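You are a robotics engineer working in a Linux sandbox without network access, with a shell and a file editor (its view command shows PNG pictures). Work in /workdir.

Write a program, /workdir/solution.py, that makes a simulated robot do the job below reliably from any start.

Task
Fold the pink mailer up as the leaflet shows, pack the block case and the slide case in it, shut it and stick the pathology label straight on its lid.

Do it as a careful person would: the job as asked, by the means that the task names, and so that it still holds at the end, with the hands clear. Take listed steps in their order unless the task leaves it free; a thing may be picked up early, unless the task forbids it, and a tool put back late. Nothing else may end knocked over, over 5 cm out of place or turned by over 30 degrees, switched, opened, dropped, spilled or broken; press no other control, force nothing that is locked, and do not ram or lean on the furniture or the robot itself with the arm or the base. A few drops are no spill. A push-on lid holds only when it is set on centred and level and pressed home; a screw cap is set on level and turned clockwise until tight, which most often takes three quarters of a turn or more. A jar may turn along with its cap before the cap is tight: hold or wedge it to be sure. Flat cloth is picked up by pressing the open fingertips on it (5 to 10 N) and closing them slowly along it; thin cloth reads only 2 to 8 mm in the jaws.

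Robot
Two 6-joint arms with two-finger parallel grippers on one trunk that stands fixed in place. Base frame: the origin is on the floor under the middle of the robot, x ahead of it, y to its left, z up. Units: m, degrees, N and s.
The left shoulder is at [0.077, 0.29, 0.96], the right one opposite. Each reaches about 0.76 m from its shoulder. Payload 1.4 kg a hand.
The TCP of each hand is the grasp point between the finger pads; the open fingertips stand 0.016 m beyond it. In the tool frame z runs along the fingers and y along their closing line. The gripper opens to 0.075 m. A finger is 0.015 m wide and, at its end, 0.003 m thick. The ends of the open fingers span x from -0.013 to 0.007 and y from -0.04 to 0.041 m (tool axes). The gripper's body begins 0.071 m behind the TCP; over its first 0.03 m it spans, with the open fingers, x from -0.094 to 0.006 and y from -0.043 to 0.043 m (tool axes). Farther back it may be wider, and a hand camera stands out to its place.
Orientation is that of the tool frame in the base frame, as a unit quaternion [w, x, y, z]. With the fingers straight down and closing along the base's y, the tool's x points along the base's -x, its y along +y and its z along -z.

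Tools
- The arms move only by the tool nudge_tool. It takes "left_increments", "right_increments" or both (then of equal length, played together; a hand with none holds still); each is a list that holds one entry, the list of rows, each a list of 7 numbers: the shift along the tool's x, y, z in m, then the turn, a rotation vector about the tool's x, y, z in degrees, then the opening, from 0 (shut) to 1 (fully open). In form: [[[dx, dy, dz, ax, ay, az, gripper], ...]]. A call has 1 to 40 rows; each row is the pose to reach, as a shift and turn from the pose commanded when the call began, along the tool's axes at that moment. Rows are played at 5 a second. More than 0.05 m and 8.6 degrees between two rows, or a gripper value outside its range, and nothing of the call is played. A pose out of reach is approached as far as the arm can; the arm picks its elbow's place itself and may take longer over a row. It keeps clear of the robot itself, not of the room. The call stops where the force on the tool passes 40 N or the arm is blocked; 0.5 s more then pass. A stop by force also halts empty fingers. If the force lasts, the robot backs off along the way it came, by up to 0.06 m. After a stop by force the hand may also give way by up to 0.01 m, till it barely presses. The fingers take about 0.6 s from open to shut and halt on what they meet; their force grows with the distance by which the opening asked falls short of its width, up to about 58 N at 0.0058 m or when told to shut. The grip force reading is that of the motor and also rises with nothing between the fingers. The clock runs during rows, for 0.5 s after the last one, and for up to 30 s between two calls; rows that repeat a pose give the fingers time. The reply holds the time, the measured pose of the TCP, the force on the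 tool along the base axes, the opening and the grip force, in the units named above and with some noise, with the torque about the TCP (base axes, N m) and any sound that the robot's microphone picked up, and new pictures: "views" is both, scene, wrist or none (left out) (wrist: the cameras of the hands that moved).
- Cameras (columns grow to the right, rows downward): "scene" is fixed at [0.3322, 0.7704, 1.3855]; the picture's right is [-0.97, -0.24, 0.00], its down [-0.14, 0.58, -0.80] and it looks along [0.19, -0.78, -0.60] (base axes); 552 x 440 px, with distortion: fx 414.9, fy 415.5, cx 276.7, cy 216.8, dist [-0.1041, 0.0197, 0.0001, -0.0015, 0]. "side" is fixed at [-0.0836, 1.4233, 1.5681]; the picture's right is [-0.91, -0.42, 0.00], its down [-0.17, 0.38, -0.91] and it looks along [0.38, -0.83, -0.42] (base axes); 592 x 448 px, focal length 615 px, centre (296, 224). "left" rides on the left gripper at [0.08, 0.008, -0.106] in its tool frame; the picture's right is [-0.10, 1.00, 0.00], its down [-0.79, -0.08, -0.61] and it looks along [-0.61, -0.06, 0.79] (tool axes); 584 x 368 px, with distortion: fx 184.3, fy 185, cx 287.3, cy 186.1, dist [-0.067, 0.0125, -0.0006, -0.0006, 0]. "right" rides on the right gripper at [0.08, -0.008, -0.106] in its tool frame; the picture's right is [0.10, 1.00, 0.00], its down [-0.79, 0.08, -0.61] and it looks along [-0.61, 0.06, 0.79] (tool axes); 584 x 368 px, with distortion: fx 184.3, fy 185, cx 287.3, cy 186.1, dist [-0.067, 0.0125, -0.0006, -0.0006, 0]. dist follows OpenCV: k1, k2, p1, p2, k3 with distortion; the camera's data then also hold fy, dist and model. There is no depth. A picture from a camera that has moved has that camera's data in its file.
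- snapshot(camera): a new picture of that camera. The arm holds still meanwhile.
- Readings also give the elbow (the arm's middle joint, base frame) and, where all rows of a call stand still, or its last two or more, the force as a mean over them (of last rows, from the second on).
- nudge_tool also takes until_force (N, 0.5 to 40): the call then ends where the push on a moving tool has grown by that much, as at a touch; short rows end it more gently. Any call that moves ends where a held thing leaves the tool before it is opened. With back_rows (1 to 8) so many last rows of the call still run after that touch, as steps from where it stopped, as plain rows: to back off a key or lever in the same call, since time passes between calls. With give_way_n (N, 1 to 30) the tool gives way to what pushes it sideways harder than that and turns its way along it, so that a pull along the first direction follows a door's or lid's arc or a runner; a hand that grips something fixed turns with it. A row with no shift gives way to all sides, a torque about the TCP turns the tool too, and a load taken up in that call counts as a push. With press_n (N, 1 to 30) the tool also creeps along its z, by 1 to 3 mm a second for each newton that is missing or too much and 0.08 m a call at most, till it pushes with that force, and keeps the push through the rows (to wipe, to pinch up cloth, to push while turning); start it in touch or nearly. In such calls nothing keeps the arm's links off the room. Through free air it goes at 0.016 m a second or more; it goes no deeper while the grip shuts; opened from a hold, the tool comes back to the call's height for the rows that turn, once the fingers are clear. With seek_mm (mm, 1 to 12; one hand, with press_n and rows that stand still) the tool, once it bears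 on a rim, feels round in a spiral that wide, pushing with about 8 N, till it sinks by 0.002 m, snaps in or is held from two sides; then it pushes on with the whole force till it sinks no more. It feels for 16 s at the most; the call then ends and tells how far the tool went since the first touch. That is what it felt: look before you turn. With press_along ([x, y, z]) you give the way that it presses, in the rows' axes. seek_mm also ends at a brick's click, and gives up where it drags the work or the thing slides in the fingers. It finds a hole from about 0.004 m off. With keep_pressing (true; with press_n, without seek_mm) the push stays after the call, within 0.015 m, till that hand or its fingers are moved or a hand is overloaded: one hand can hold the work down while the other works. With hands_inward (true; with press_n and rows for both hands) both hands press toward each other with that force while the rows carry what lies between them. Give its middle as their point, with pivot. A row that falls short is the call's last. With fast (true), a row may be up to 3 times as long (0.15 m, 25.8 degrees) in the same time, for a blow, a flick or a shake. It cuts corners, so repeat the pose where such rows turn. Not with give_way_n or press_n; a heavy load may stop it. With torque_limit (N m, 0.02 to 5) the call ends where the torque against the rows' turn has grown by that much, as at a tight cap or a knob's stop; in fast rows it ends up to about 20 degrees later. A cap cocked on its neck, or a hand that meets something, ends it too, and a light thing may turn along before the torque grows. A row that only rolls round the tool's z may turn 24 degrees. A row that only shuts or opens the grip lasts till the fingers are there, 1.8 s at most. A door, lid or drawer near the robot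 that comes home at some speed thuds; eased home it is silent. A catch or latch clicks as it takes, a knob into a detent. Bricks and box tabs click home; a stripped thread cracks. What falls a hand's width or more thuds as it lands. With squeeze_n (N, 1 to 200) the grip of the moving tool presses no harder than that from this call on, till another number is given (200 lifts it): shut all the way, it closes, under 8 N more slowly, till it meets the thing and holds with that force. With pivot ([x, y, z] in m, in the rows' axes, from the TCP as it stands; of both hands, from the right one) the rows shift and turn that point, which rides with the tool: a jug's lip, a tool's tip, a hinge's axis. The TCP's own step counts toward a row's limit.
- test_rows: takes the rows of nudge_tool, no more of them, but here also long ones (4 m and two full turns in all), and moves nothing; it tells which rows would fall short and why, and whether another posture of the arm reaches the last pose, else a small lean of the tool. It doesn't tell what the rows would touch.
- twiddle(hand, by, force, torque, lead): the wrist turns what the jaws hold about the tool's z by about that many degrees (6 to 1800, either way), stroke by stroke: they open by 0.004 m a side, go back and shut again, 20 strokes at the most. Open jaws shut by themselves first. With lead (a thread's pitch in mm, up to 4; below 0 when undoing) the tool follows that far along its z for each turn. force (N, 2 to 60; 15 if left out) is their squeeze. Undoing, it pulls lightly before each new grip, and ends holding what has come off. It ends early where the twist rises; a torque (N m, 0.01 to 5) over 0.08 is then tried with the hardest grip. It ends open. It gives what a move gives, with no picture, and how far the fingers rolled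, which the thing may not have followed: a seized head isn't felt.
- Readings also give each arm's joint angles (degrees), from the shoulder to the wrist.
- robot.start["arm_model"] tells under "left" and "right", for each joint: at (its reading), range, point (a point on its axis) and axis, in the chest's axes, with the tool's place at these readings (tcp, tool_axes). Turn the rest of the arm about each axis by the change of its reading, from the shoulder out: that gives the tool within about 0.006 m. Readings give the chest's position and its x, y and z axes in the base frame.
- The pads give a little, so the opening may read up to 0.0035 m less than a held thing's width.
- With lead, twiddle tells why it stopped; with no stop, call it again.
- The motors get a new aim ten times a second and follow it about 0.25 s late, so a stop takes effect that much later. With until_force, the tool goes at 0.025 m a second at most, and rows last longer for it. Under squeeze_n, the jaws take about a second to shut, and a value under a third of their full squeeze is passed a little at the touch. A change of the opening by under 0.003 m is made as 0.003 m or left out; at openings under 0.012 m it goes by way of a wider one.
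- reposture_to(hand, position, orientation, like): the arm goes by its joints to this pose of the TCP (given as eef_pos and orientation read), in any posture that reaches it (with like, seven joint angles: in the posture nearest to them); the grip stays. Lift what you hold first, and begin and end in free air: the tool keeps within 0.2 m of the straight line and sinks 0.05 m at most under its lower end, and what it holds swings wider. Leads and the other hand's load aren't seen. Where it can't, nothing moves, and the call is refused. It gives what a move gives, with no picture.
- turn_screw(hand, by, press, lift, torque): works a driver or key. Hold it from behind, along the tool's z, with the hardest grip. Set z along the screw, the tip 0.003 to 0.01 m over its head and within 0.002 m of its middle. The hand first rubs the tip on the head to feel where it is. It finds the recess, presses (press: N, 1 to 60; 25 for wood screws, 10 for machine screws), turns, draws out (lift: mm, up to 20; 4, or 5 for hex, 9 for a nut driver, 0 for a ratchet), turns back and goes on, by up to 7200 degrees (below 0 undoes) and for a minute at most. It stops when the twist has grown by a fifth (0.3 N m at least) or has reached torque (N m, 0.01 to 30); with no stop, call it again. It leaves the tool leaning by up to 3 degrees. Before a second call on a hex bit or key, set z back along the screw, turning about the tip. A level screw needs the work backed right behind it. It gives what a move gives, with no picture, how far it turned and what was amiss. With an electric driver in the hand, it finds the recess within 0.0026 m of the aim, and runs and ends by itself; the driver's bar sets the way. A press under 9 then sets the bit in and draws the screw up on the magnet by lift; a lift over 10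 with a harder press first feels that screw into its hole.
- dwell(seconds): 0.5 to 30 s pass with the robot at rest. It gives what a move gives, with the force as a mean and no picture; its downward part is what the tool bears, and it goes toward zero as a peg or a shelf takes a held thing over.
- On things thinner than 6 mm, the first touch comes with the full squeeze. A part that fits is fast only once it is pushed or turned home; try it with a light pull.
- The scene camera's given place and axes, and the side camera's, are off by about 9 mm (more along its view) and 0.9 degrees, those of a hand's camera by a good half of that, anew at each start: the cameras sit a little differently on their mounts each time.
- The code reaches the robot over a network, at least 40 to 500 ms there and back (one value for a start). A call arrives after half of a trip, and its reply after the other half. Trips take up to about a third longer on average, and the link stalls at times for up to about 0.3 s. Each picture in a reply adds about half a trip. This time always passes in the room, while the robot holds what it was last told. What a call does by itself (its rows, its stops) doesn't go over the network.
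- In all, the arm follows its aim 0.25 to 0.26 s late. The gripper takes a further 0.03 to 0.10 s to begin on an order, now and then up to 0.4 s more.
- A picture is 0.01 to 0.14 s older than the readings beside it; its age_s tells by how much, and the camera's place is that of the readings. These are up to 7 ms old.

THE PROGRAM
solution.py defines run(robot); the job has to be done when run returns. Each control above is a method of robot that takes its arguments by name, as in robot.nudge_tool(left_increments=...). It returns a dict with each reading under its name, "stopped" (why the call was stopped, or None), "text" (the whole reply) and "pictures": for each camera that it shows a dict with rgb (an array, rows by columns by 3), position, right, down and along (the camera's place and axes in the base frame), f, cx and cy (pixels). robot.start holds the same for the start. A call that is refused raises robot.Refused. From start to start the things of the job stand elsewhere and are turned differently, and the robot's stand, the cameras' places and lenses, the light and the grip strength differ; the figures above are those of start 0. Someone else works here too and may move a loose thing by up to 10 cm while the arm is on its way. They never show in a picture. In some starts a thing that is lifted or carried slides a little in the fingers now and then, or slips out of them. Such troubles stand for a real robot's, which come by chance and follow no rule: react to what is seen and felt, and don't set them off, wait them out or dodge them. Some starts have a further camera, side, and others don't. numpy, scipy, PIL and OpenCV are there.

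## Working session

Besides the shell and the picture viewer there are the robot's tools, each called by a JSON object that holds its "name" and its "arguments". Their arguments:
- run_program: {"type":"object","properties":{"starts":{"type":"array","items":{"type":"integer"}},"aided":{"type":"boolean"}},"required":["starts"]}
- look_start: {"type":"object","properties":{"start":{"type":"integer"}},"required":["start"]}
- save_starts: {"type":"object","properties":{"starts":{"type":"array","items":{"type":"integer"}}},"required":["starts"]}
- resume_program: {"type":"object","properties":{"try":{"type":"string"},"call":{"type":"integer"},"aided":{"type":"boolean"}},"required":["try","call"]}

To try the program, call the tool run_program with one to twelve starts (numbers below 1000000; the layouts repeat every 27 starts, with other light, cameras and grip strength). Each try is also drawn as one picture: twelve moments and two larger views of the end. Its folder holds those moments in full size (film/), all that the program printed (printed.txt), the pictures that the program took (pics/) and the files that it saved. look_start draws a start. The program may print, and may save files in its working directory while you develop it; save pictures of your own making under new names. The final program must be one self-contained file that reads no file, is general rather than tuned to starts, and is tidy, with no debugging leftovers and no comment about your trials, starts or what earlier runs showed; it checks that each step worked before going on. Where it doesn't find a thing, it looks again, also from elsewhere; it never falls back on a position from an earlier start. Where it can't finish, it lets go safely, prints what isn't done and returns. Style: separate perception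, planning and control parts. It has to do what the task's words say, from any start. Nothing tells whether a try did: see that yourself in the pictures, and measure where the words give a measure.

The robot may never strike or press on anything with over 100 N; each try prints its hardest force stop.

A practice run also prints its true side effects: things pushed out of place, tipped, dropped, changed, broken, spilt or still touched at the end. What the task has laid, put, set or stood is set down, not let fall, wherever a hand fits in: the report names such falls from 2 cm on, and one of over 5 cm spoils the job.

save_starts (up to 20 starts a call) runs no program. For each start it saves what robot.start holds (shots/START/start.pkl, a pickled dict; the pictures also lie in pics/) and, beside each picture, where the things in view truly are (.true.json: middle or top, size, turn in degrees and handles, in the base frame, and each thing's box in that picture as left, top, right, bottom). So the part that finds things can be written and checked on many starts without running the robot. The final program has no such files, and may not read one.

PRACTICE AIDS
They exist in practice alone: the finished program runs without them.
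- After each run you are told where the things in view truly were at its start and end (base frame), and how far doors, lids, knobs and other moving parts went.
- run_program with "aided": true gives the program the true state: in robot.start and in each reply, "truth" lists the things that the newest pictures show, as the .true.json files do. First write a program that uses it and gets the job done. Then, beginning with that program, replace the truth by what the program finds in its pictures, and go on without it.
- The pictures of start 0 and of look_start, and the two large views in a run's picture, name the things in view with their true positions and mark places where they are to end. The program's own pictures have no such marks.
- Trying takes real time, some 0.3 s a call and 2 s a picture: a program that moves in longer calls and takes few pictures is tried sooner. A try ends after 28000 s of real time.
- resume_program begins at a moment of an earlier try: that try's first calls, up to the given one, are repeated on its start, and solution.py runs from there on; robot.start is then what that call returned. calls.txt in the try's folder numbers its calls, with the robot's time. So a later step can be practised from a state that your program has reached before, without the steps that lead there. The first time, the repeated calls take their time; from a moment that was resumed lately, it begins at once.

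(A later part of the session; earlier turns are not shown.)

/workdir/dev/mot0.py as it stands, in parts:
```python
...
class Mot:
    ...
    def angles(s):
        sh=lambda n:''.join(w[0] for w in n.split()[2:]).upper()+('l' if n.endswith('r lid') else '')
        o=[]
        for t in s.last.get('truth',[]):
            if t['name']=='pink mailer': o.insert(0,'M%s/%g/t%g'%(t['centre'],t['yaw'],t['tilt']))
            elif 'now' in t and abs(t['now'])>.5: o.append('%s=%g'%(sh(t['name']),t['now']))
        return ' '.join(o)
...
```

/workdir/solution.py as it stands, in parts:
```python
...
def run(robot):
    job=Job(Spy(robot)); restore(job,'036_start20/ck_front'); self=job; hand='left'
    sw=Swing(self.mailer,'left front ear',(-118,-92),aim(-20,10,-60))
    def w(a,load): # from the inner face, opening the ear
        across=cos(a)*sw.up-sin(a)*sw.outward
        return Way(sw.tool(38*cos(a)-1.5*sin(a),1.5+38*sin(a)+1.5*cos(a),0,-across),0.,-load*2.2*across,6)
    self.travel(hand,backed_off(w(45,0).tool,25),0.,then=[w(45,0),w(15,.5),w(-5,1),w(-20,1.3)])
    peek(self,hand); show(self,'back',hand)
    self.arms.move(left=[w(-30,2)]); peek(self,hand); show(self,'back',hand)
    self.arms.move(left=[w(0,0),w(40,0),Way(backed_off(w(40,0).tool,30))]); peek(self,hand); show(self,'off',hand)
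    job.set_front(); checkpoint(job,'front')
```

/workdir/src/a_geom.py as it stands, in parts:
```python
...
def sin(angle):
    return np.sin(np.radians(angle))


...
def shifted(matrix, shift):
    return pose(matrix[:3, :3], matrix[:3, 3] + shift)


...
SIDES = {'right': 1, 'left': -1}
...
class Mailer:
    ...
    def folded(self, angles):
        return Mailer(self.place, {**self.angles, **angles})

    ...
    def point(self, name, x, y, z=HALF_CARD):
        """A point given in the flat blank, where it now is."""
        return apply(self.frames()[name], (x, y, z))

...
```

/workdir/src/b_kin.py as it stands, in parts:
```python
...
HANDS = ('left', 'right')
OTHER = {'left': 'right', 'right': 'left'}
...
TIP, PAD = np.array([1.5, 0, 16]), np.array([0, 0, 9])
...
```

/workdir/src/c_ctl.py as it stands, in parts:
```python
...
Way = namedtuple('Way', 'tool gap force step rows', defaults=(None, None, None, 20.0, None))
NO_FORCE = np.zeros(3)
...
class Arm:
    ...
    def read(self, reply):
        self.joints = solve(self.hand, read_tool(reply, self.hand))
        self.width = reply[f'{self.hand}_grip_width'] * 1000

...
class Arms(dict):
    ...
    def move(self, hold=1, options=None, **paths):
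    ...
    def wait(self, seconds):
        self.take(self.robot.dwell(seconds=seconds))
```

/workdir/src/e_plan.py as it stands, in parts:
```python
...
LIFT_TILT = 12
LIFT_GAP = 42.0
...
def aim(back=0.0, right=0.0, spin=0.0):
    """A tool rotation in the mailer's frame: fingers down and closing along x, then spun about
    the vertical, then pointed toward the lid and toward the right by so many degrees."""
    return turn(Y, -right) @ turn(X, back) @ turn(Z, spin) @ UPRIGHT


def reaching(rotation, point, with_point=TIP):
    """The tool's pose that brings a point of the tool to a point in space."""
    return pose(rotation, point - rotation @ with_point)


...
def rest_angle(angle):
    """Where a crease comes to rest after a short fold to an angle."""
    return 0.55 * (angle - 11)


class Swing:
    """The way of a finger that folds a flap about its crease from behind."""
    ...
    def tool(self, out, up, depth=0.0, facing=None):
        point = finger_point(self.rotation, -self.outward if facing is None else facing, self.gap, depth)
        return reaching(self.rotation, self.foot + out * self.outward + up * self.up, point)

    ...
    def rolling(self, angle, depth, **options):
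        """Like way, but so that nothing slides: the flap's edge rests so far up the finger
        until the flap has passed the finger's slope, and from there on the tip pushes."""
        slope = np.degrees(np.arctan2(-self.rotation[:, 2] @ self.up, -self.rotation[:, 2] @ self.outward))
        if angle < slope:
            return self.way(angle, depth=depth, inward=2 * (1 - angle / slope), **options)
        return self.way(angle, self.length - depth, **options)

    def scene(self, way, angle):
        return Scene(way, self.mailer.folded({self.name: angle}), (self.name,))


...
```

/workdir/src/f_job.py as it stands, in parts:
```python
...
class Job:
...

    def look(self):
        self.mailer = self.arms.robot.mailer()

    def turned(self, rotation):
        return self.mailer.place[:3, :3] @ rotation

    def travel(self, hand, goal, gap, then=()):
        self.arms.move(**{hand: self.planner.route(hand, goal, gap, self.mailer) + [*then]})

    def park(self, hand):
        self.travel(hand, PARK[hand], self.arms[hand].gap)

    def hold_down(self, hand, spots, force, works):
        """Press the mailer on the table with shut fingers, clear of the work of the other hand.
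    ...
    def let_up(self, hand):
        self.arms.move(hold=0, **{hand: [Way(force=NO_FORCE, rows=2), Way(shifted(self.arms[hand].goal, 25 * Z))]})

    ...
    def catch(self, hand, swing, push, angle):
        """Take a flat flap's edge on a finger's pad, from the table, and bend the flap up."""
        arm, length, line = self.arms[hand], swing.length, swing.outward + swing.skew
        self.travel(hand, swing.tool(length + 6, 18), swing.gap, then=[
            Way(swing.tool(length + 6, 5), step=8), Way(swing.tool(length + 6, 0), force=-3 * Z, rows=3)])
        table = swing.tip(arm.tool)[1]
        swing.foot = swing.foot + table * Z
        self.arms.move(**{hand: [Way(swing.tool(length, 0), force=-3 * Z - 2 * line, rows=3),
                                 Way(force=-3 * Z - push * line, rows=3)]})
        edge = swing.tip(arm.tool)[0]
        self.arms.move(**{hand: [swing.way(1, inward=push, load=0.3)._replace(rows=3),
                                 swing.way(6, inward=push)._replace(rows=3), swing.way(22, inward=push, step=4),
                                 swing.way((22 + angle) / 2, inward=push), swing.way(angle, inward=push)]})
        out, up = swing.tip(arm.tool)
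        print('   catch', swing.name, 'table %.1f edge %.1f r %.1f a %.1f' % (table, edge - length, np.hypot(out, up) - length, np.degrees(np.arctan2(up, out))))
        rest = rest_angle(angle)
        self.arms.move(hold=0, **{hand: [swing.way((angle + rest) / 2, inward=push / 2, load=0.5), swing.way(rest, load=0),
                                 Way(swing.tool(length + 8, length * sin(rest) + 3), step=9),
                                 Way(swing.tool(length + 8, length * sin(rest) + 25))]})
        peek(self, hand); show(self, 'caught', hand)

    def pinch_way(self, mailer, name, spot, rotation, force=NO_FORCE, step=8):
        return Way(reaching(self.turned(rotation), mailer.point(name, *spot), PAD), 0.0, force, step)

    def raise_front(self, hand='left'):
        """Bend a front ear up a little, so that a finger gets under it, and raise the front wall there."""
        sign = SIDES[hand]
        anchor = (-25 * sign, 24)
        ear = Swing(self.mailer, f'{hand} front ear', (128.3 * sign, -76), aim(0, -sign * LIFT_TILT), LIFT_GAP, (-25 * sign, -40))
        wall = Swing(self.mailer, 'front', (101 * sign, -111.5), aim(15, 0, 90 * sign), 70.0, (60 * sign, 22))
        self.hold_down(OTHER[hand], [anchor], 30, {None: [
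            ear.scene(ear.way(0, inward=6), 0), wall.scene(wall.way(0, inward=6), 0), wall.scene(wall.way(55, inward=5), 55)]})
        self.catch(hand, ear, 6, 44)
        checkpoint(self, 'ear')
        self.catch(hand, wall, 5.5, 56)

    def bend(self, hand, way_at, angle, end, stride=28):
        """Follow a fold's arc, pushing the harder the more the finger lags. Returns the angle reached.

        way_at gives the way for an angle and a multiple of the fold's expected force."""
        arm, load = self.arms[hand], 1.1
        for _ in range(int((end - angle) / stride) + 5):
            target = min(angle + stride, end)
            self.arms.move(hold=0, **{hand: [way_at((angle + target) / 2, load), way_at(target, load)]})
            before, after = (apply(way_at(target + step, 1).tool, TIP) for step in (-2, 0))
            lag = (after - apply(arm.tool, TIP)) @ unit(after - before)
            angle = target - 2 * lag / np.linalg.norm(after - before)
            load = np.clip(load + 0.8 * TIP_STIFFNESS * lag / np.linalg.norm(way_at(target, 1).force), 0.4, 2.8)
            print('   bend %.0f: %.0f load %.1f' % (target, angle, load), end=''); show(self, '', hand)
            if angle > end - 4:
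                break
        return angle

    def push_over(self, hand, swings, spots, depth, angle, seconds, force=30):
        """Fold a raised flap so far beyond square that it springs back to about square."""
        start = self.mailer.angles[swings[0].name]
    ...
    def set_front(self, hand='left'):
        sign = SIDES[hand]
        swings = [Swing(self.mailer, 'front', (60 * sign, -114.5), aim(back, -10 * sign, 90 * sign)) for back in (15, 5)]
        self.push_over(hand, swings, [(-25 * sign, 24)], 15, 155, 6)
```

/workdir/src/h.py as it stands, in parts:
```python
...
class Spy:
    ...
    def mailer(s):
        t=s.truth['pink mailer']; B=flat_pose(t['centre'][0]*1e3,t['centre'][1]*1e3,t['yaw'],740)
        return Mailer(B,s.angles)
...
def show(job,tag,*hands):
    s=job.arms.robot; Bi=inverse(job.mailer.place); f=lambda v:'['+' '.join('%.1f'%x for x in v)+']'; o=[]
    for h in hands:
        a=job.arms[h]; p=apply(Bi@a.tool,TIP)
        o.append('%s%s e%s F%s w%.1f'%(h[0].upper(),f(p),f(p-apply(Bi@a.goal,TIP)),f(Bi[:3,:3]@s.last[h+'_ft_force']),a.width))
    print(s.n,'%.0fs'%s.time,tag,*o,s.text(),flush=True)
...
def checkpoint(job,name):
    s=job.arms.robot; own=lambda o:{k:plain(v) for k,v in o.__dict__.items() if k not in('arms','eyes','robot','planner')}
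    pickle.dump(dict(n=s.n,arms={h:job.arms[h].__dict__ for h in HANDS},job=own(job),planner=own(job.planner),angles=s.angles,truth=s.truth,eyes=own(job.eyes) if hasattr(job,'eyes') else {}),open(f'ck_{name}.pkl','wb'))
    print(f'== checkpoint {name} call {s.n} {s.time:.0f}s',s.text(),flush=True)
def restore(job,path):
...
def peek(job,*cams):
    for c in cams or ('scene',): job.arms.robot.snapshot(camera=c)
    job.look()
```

```bash
cd /workdir
python3 - <<'E'
s=open('src/f_job.py').read()
a=s.index("        rest = rest_angle(angle)"); b=s.index('    def bend')
s=s[:a]+'''        rest = rest_angle(angle)
        return [swing.way((angle + rest) / 2, inward=push / 2, load=0.5), swing.way(rest, load=0),
                Way(swing.tool(length + 6, length * sin(rest) + 2), step=9)]

    def take_deeper(self, swing, angle, depth):
        """Ways from beside a flap that has sprung back to behind it, so far up the finger."""
        rest = rest_angle(angle)
        behind = swing.rolling(rest, depth, load=0.3)
        return [Way(shifted(behind.tool, 9 * swing.outward), step=9), behind, swing.rolling(rest + 18, depth)]

    def rise(self, hand, ways, height=30):
        """Play some ways and leave upward."""
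        last = ways[-1].tool if ways else self.arms[hand].goal
        self.arms.move(hold=0, **{hand: [*ways, Way(shifted(last, height * Z), force=NO_FORCE)]})

    def pinch_way(self, mailer, name, spot, rotation, force=NO_FORCE, step=8):
        return Way(reaching(self.turned(rotation), mailer.point(name, *spot), PAD), 0.0, force, step)

    def raise_front(self, hand='left'):
        """Bend a front ear up so that a finger gets under it, raise the front wall there, and
        straighten the ear again, since it would jam on the side wall."""
        sign, name = SIDES[hand], f'{hand} front ear'
        ear = Swing(self.mailer, name, (128.3 * sign, -76), aim(0, -sign * LIFT_TILT), LIFT_GAP, (-25 * sign, -40))
        wall = Swing(self.mailer, 'front', (103 * sign, -111.5), aim(15, 0, 90 * sign), 70.0, (60 * sign, 22))
        pinches = [self.pinch_way(self.mailer.folded({'front': 88, name: angle}), name, (107 * sign, -101),
                                  aim(0, 0, sign * (90 + angle))) for angle in (10, -28)]
        self.hold_down(OTHER[hand], [(-25 * sign, 24)], 30, {None: [
            ear.scene(ear.way(0, inward=6), 0), wall.scene(wall.way(0, inward=6), 0), wall.scene(wall.rolling(80, 16), 80)]})
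        self.rise(hand, self.catch(hand, ear, 6, 44), 25)
        peek(self, hand); show(self, 'ear', hand)
        ways = self.catch(hand, wall, 5.5, 56)
        self.arms.move(**{hand: [*ways, *self.take_deeper(wall, 56, 16), wall.rolling(62, 16), wall.rolling(80, 16),
                                 pinches[0]._replace(gap=8.0, force=self.turned(3 * Y), rows=6)]})
        peek(self, hand); show(self, 'around', hand)
        self.arms.move(**{hand: [Way(gap=0.0, force=NO_FORCE, rows=2), Way(rows=1), pinches[1]]})
        peek(self, hand); show(self, 'rolled', hand)
        self.rise(hand, [Way(shifted(pinches[1].tool, self.turned(-15 * Y)), 45.0, rows=3)], 40)
        peek(self, hand); show(self, 'free', hand)

'''+s[b:]
s=s.replace("15, 155, 6)","15, 150, 6)")
s=s.replace("""        for _ in range(int((end - angle) / stride) + 5):""","""        for _ in range(int((end - angle) / stride) + 3):""")
s+='''
    def set_front_ear(self, hand):
        """Push an ear of the standing front wall round, far enough for it to stay square."""
        sign, name = SIDES[hand], f'{hand} front ear'
        swing = Swing(self.mailer, name, (118 * sign, -102), aim(0, -8 * sign))

        def way(angle, load=1.0):
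            return swing.way(angle, depth=12, load=load, step=10)

        start = self.mailer.angles[name] - 22
        self.hold_down(OTHER[hand], [(-25 * sign, 24), (-50 * sign, 24)], 16, {None: [swing.scene(way(a), a) for a in (0, 90, 165)]})
        self.travel(hand, shifted(way(start).tool, 32 * Z), 0.0, then=[
            way(start, 0), *map(way, np.linspace(start + 25, 110, 5))])
        self.bend(hand, way, 110, 166)
        peek(self, hand); show(self, 'folded', hand)
        self.arms.wait(3)
        self.rise(hand, [way(140, 0.5), way(110, 0), way(82, 0)])
        peek(self, hand); show(self, 'free', hand)

    def set_back_ear(self, hand):
        """Fold an ear of the lying back wall over, far enough for it to stay square."""
        sign, name = SIDES[hand], f'{hand} back ear'
        swing = Swing(self.mailer, name, (128.3 * sign, 76), aim(0, -sign * LIFT_TILT), 32.0, (-25 * sign, 40))
        self.hold_down(OTHER[hand], [(-25 * sign, 24), (-50 * sign, 24)], 24, {None: [
            swing.scene(swing.way(0, inward=6), 0), swing.scene(swing.rolling(165, 13), 165)]})
        ways = self.catch(hand, swing, 6, 48)
        self.arms.move(**{hand: [*ways, *self.take_deeper(swing, 48, 13), *(swing.rolling(a, 13) for a in (60, 85, 110))]})
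        self.bend(hand, lambda a, load: swing.rolling(a, 13, load=load), 110, 166)
        peek(self, hand); show(self, 'folded', hand)
        self.arms.wait(3)
        self.rise(hand, [swing.rolling(a, 13, load=load, step=10) for a, load in ((140, 0.5), (110, 0), (84, 0))])
        peek(self, hand); show(self, 'free', hand)

    def start_side(self, hand):
        """Bend a side wall up from the table, far enough for a finger to get behind it later."""
        sign = SIDES[hand]
        swing = Swing(self.mailer, f'{hand} outer', (215 * sign, -25), aim(0, -sign * LIFT_TILT), LIFT_GAP, (-25 * sign, 10))
        self.hold_down(OTHER[hand], [(-25 * sign, 24), (-50 * sign, 24)], 20, {None: [swing.scene(swing.way(0, inward=5), 0)]})
        self.rise(hand, self.catch(hand, swing, 4.5, 44))
        peek(self, hand); show(self, 'free', hand)
'''
open('src/f_job.py','w').write(s)
E
cat > dev/m1.py <<'E'
def run(robot):
    job=Job(Spy(robot)); restore(job,'019_start20/ck_slid')
    job.raise_front(); checkpoint(job,'raised')
    job.set_front(); checkpoint(job,'front')
    for hand in HANDS:
        if hand=='right': job.let_up('right'); job.park('left')
        job.set_front_ear(hand); job.set_back_ear(hand); job.start_side(hand); checkpoint(job,hand)
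E
sed -i "s/^    def look(self):/    def assume(self, **angles):\n        if 'FAKE' in globals(): self.arms.robot.angles.update({k.replace('_',' '):v for k,v in angles.items()}); self.look()\n\n    def look(self):/" src/f_job.py
sed -i "s/job.raise_front(); check/job.raise_front(); job.assume(front=45); check/; s/job.set_front(); check/job.set_front(); job.assume(front=87); check/; s/job.set_front_ear(hand); job.set_back_ear(hand); job.start_side(hand);/job.set_front_ear(hand); job.assume(**{hand+' front ear':90}); job.set_back_ear(hand); job.assume(**{hand+' back ear':90}); job.start_side(hand); job.assume(**{hand+' outer':18});/" dev/m1.py
./mk dev/m1.py; AP=45 timeout 200 python3 dev/fake.py 20 | grep -v "bend\|e\[" | cut -c1-150
```

```text
   choose 6 [None, (25, 24), 0, 30, 0] (4, array([158., 135.,  20., 116.,  40.,   6.,  46.]))
   catch left front ear table 0.0 edge -0.0 r 1.0 a 43.5
   catch front table 0.0 edge 0.0 r 1.2 a 55.4
== checkpoint raised call 24 41s M(408 65 2|-90 t0) F=45
   choose 20 [(25, 24), -15, 30, 0] (1, array([ 32., 163.,  20.,  23.,  20.,  22.,  31.]))
== checkpoint front call 35 66s M(408 65 2|-90 t0) F=87
   choose 20 [None, (25, 24), 0, 30, 0] (0, array([161.,  75.,  20., 109.,  40.,  67.,  50.]))
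   choose 20 [None, (25, 24), 0, 30, 0] (0, array([112., 196.,  20.,  69.,  40.,  44.,  50.]))
   catch left back ear table 0.0 edge -0.0 r 1.1 a 47.4
   choose 20 [None, (25, 24), 0, 30, 0] (0, array([164., 105.,  20.,  70.,  40.,  27.,  50.]))
   catch left outer table 0.0 edge -0.0 r 1.0 a 43.8
== checkpoint left call 61 125s M(408 65 2|-90 t0) F=87 LFE=90 LBE=90 LO=18
   choose 10 [None, (-50, 24), 15, 30, 45] (4, array([112.,  91.,  20., 109.,  40.,  23.,  10.]))
   choose -110 [None, (-25, 24), 0, 30, 0] (2, array([176., 123.,  20.,  47.,   6.,   5.,  50.]))Traceback (most recent call last):
  File "/workdir/dev/fake.py", line 36, in <module>
    G['FAKE']=f; G['run'](f)
                 ~~~~~~~~^^^
  File "solution.py", line 956, in run
    job.set_front_ear(hand); job.assume(**{hand+' front ear':90}); job.set_back_ear(hand); job.assume(**{hand+' back ear':90}); job.start_side(hand); job.assume(**{hand+' outer':18}); checkpoint(job,hand)
                                                                   ~~~~~~~~~~~~~~~~^^^^^^
  File "solution.py", line 871, in set_back_ear
    self.hold_down(OTHER[hand], [(-25 * sign, 24), (-50 * sign, 24)], 24, {None: [
    ~~~~~~~~~~~~~~^^^^^^^^^^^^^^^^^^^^^^^^^^^^^^^^^^^^^^^^^^^^^^^^^^^^^^^^^^^^^^^^
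        swing.scene(swing.way(0, inward=6), 0), swing.scene(swing.rolling(165, 13), 165)]})
        ^^^^^^^^^^^^^^^^^^^^^^^^^^^^^^^^^^^^^^^^^^^^^^^^^^^^^^^^^^^^^^^^^^^^^^^^^^^^^^^^^^^
  File "solution.py", line 718, in hold_down
    option, *posture = self.planner.choose(
                       ~~~~~~~~~~~~~~~~~~~^
        product(works, spots, (0, 15, -15), (30, 42, 18, 52), (0, 45, 90)), trial)
        ^^^^^^^^^^^^^^^^^^^^^^^^^^^^^^^^^^^^^^^^^^^^^^^^^^^^^^^^^^^^^^^^^^^^^^^^^^
  File "solution.py", line 630, in choose
    raise Failure('there is no room for the hands')
sol.Failure: there is no room for the hands
```

```bash
cd /workdir; python3 - <<'E'
s=open('src/f_job.py').read()
a=s.index('    def set_back_ear'); b=s.index('    def start_side')
s=s[:a]+'''    def start_back_ear(self, hand):
        sign = SIDES[hand]
        swing = Swing(self.mailer, f'{hand} back ear', (128.3 * sign, 76), aim(0, -sign * LIFT_TILT), LIFT_GAP, (-25 * sign, 40))
        self.hold_down(OTHER[hand], [(-25 * sign, 24), (-50 * sign, 24)], 24, {None: [swing.scene(swing.way(0, inward=6), 0)]})
        self.rise(hand, self.catch(hand, swing, 6, 52), 20)
        peek(self, hand); show(self, 'free', hand)

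    def set_back_ear(self, hand):
        """Fold an ear of the lying back wall over, far enough for it to stay square."""
        sign = SIDES[hand]
        swings = [Swing(self.mailer, f'{hand} back ear', (128.3 * sign, 80), aim(back, -sign * 15)) for back in (15, 30)]
        self.push_over(hand, swings, [(-25 * sign, 24), (-50 * sign, 24)], 13, 166, 3, 20)

'''+s[b:]
open('src/f_job.py','w').write(s)
E
sed -i "s/job.set_back_ear(hand);/job.start_back_ear(hand); job.assume(**{hand+' back ear':22}); job.set_back_ear(hand);/" dev/m1.py
./mk dev/m1.py; AP=45 timeout 200 python3 dev/fake.py 20 | grep -v "bend\|e\[" | cut -c1-150 | tail -12
```

```text
   choose 20 [(25, 24), 0, 30, 0] (0, array([188., 172.,  20.,  71.,  23.,  46.,  39.]))
   choose 20 [None, (25, 24), 0, 30, 0] (0, array([164., 105.,  20.,  70.,  40.,  27.,  50.]))
   catch left outer table 0.0 edge -0.0 r 1.0 a 43.8
== checkpoint left call 67 130s M(408 65 2|-90 t0) F=87 LFE=90 LBE=90 LO=18
   choose 10 [None, (-50, 24), 15, 30, 45] (4, array([112.,  91.,  20., 109.,  40.,  23.,  10.]))
   choose 15 [None, (-25, 24), 0, 18, 45] (1, array([154., 148.,  20.,  64.,  15.,  45.,  31.]))
   !! arms apart 43
   catch right back ear table 0.0 edge 0.0 r 1.2 a 51.3
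   choose 16 [(-50, 24), 0, 30, 45] (1, array([176., 148.,  20.,  51.,  19.,  16.,  22.]))
   choose 15 [None, (-25, 24), 0, 18, 45] (1, array([154., 152.,  20.,  64.,  15.,  45.,  50.]))
   catch right outer table -0.0 edge 0.0 r 1.0 a 43.8
== checkpoint right call 103 205s M(408 65 2|-90 t0) F=87 RFE=90 RBE=90? RO=18 LFE=90 LBE=90 LO=18
```

{"name": "resume_program", "arguments": {"try": "019_start20", "call": 9, "aided": true}}

```text
start 20: the program ran to its end; ended at 259 s after 95 calls; force stops 0; side effects: post box is still touched; picture: runs/038_start20/film.png
truly, at the start (base frame, m): pink mailer middle [0.389, 0.033, 0.741], turned -87.0 degrees; block case middle [0.563, -0.236, 0.758], turned -87.0 degrees; pink mailer inside top [0.393, 0.034, 0.743], turned -87.0 degrees; slide case middle [0.491, -0.24, 0.757], turned -87.0 degrees; pathology label middle [0.664, -0.231, 0.823], turned -87.0 degrees; pink mailer front wall middle [0.306, 0.029, 0.741], turned to 0.0 degrees (shut 90.0, open 0.0); pink mailer left front ear middle [0.303, 0.132, 0.741], turned to -0.0 degrees (shut 90.0, open 0.0); pink mailer right front ear middle [0.312, -0.073, 0.741], turned to -0.0 degrees (shut 90.0, open 0.0); pink mailer left outer wall middle [0.384, 0.148, 0.741], turned to -0.0 degrees (shut 90.0, open 0.0); pink mailer right outer wall middle [0.395, -0.081, 0.741], turned to -0.0 degrees (shut 90.0, open 0.0); pink mailer right inner wall middle [0.398, -0.15, 0.741], turned to -0.0 degrees (shut 90.0, open 0.0); pink mailer left wall top middle [0.382, 0.183, 0.741], turned to -0.0 degrees (shut 90.0, open 0.0); pink mailer right wall top middle [0.396, -0.116, 0.741], turned to -0.0 degrees (shut 90.0, open 0.0); pink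 mailer back wall middle [0.472, 0.037, 0.741], turned to -0.0 degrees (shut 90.0, open 0.0); pink mailer left inner wall middle [0.38, 0.217, 0.741], turned to -0.0 degrees (shut 90.0, open 0.0); pink mailer left back ear middle [0.466, 0.14, 0.741], turned to 0.0 degrees (shut 90.0, open 0.0)
truly, at the end (base frame, m): pink mailer middle [0.408, 0.061, 0.741], turned -88.0 degrees; block case middle [0.563, -0.236, 0.758], turned -87.0 degrees; pink mailer inside top [0.412, 0.061, 0.743], turned -88.0 degrees; slide case middle [0.491, -0.24, 0.757], turned -87.0 degrees; pathology label middle [0.664, -0.231, 0.823], turned -87.0 degrees; pink mailer back wall middle [0.492, 0.063, 0.741], turned to 0.0 degrees (shut 90.0, open 0.0); pink mailer left back ear middle [0.487, 0.141, 0.764], turned to 95.2 degrees (shut 90.0, open 0.0); pink mailer left outer wall middle [0.405, 0.176, 0.742], turned to 0.0 degrees (shut 90.0, open 0.0); pink mailer front wall middle [0.354, 0.059, 0.773], turned to 85.2 degrees (shut 90.0, open 0.0); pink mailer right inner wall middle [0.414, -0.123, 0.746], turned to -1.3 degrees (shut 90.0, open 0.0); pink mailer left front ear middle [0.351, 0.161, 0.771], turned to 0.7 degrees (shut 90.0, open 0.0); pink mailer right wall top middle [0.413, -0.089, 0.742], turned to 7.6 degrees (shut 90.0, open 0.0); pink mailer right front ear middle [0.358, -0.044, 0.771], turned to 0.7 degrees (shut 90.0, open 0.0); pink mailer left wall top middle [0.404, 0.21, 0.742], turned to 9.8 degrees (shut 90.0, open 0.0); pink mailer right outer wall middle [0.412, -0.054, 0.741], turned to -0.0 degrees (shut 90.0, open 0.0); pink mailer right back ear middle [0.493, -0.015, 0.764], turned to 93.3 degrees (shut 90.0, open 0.0)
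truly, parts that move: pink mailer front wall turns from 90 (shut) to 0 (open) degrees: 0 at the start, 0 to 144 on the way, 85.2 at the end; pink mailer left front ear turns from 90 (shut) to 0 (open) degrees: -0 at the start, -29.5 to 42.4 on the way, 0.7 at the end; pink mailer right front ear turns from 90 (shut) to 0 (open) degrees: -0 at the start, -20.9 to 6 on the way, 0.7 at the end; pink mailer left outer wall turns from 90 (shut) to 0 (open) degrees: -0 at the start, -1.7 to 0.5 on the way, 0 at the end; pink mailer right outer wall turns from 90 (shut) to 0 (open) degrees: -0 at the start, -1.9 to 0.6 on the way, -0 at the end; pink mailer right inner wall turns from 90 (shut) to 0 (open) degrees: -0 at the start, -1.3 to -0 on the way, -1.3 at the end; pink mailer left wall top turns from 90 (shut) to 0 (open) degrees: -0 at the start, -0 to 9.8 on the way, 9.8 at the end; pink mailer right wall top turns from 90 (shut) to 0 (open) degrees: -0 at the start, -0 to 7.6 on the way, 7.6 at the end
 F=85 RFE=-9 LFE=3 LBE=95
   choose 20 [None, (25, 24), 0, 30, 0] (0, array([169.,  98.,  20.,  70.,  40.,  24.,  50.]))
   catch left outer table -2.8 edge 2.9 r -13.3 a 48.4
69 166s free L[-195.0 -21.2 75.0] e[4.5 3.8 0.5] F[1.2 -0.6 -0.2] w42.3 M(408 61 1|-88 t0) F=85 RFE=-9 LFE=3 LBE=95 LT=10
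== checkpoint left call 69 166s M(408 61 1|-88 t0) F=85 RFE=-9 LFE=3 LBE=95 LT=10
   choose 11 [None, (-50, 24), 0, 42, 90] (1, array([145., 142.,  20.,  21.,  11.,  31.,  50.]))
   bend 138: 151 load 0.474 186s  R[57.1 -39.6 45.6] e[2.4 -15.3 3.8] F[0.4 0.1 1.0] w0.0 M(408 61 1|-88 t0) F=119 LBE=95 LT=10
   bend 166: 174 load 0.475 187s  R[49.1 -46.7 39.7] e[3.7 -6.6 -0.6] F[-0.9 1.6 1.9] w0.0 M(408 61 1|-88 t0) F=118 LBE=95 LT=10
76 187s folded R[49.1 -46.7 39.7] e[3.7 -6.6 -0.6] F[-0.9 1.6 1.9] w0.0 M(408 61 1|-88 t0) F=118 LBE=95 LT=10
79 194s free R[85.1 -25.8 71.3] e[-3.6 -1.3 -1.6] F[-1.0 0.6 -1.3] w0.0 M(408 61 1|-88 t0) F=85 LBE=95 LT=10
   choose 16 [None, (-25, 24), 0, 30, 90] (1, array([171., 138.,  20.,  50.,  16.,  38.,  50.]))
   catch right back ear table -2.9 edge -4.1 r -1.8 a 49.9
86 211s free R[114.2 77.5 33.3] e[0.5 1.5 -8.7] F[-0.7 0.3 -1.2] w42.0 M(408 61 1|-88 t0) F=85 RBE=18 LBE=95 LT=10
   choose 15 [(-25, 24), 0, 18, 0] (1, array([157., 128.,  20.,  62.,  15.,  27.,  22.]))
   bend 62: 53 load 1.990 224s  R[110.0 76.1 25.6] e[5.4 -4.9 -4.0] F[4.4 -3.2 1.9] w0.0 M(408 61 1|-88 t0) F=85 RBE=52 LBE=95 LT=10
   bend 81: 111 load 0.491 226s  R[71.1 81.6 44.5] e[-18.5 0.6 8.7] F[2.7 -1.7 0.2] w0.0 M(408 61 1|-88 t0) F=85 RBE=104 LBE=95 LT=10
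   bend 139: 139 load 0.492 228s  R[54.8 87.5 28.8] e[-2.1 2.2 2.5] F[0.8 -2.8 1.4] w0.0 M(408 61 1|-88 t0) F=85 RBE=134 LBE=95 LT=10
   bend 166: 165 load 0.593 230s  R[46.2 87.4 14.3] e[0.1 2.0 1.3] F[1.2 -2.2 0.8] w0.0 M(408 61 1|-88 t0) F=85 RBE=159 LBE=95 LT=10
94 230s folded L[-29.6 21.9 -2.2] e[-4.6 -2.1 -5.2] F[0.9 0.1 21.8] w0.0 R[46.2 87.4 14.3] e[0.1 2.0 1.3] F[1.2 -2.2 0.8] w0.0 M(408 61 1|-88 t0) F=85 RBE=159 LBE=95 LT=10
97 236s released R[100.7 70.8 64.5] e[-0.5 -0.3 -2.9] F[-0.6 1.8 -0.2] w0.0 M(408 61 1|-88 t0) F=85 RBE=93 LBE=95 LT=10
   choose 16 [None, (-25, 24), 0, 30, 90] (1, array([171., 144.,  20.,  50.,  16.,  38.,  50.]))
   catch right outer table -2.5 edge 2.1 r -15.3 a 47.4
104 259s free R[197.8 -25.7 73.3] e[-2.7 -0.7 -1.5] F[-1.0 0.2 -0.7] w42.3 M(408 61 1|-88 t0) F=85 RBE=93 RT=8 LBE=95 LT=10
== checkpoint right call 104 259s M(408 61 1|-88 t0) F=85 RBE=93 RT=8 LBE=95 LT=10
```

```bash
cd /workdir && wc -l src/* dev/m1.py
```

```text
  192 src/a_geom.py
  138 src/b_kin.py
  129 src/c_ctl.py
  215 src/e_plan.py
  212 src/f_job.py
   62 src/h.py
    7 dev/m1.py
  955 total
```

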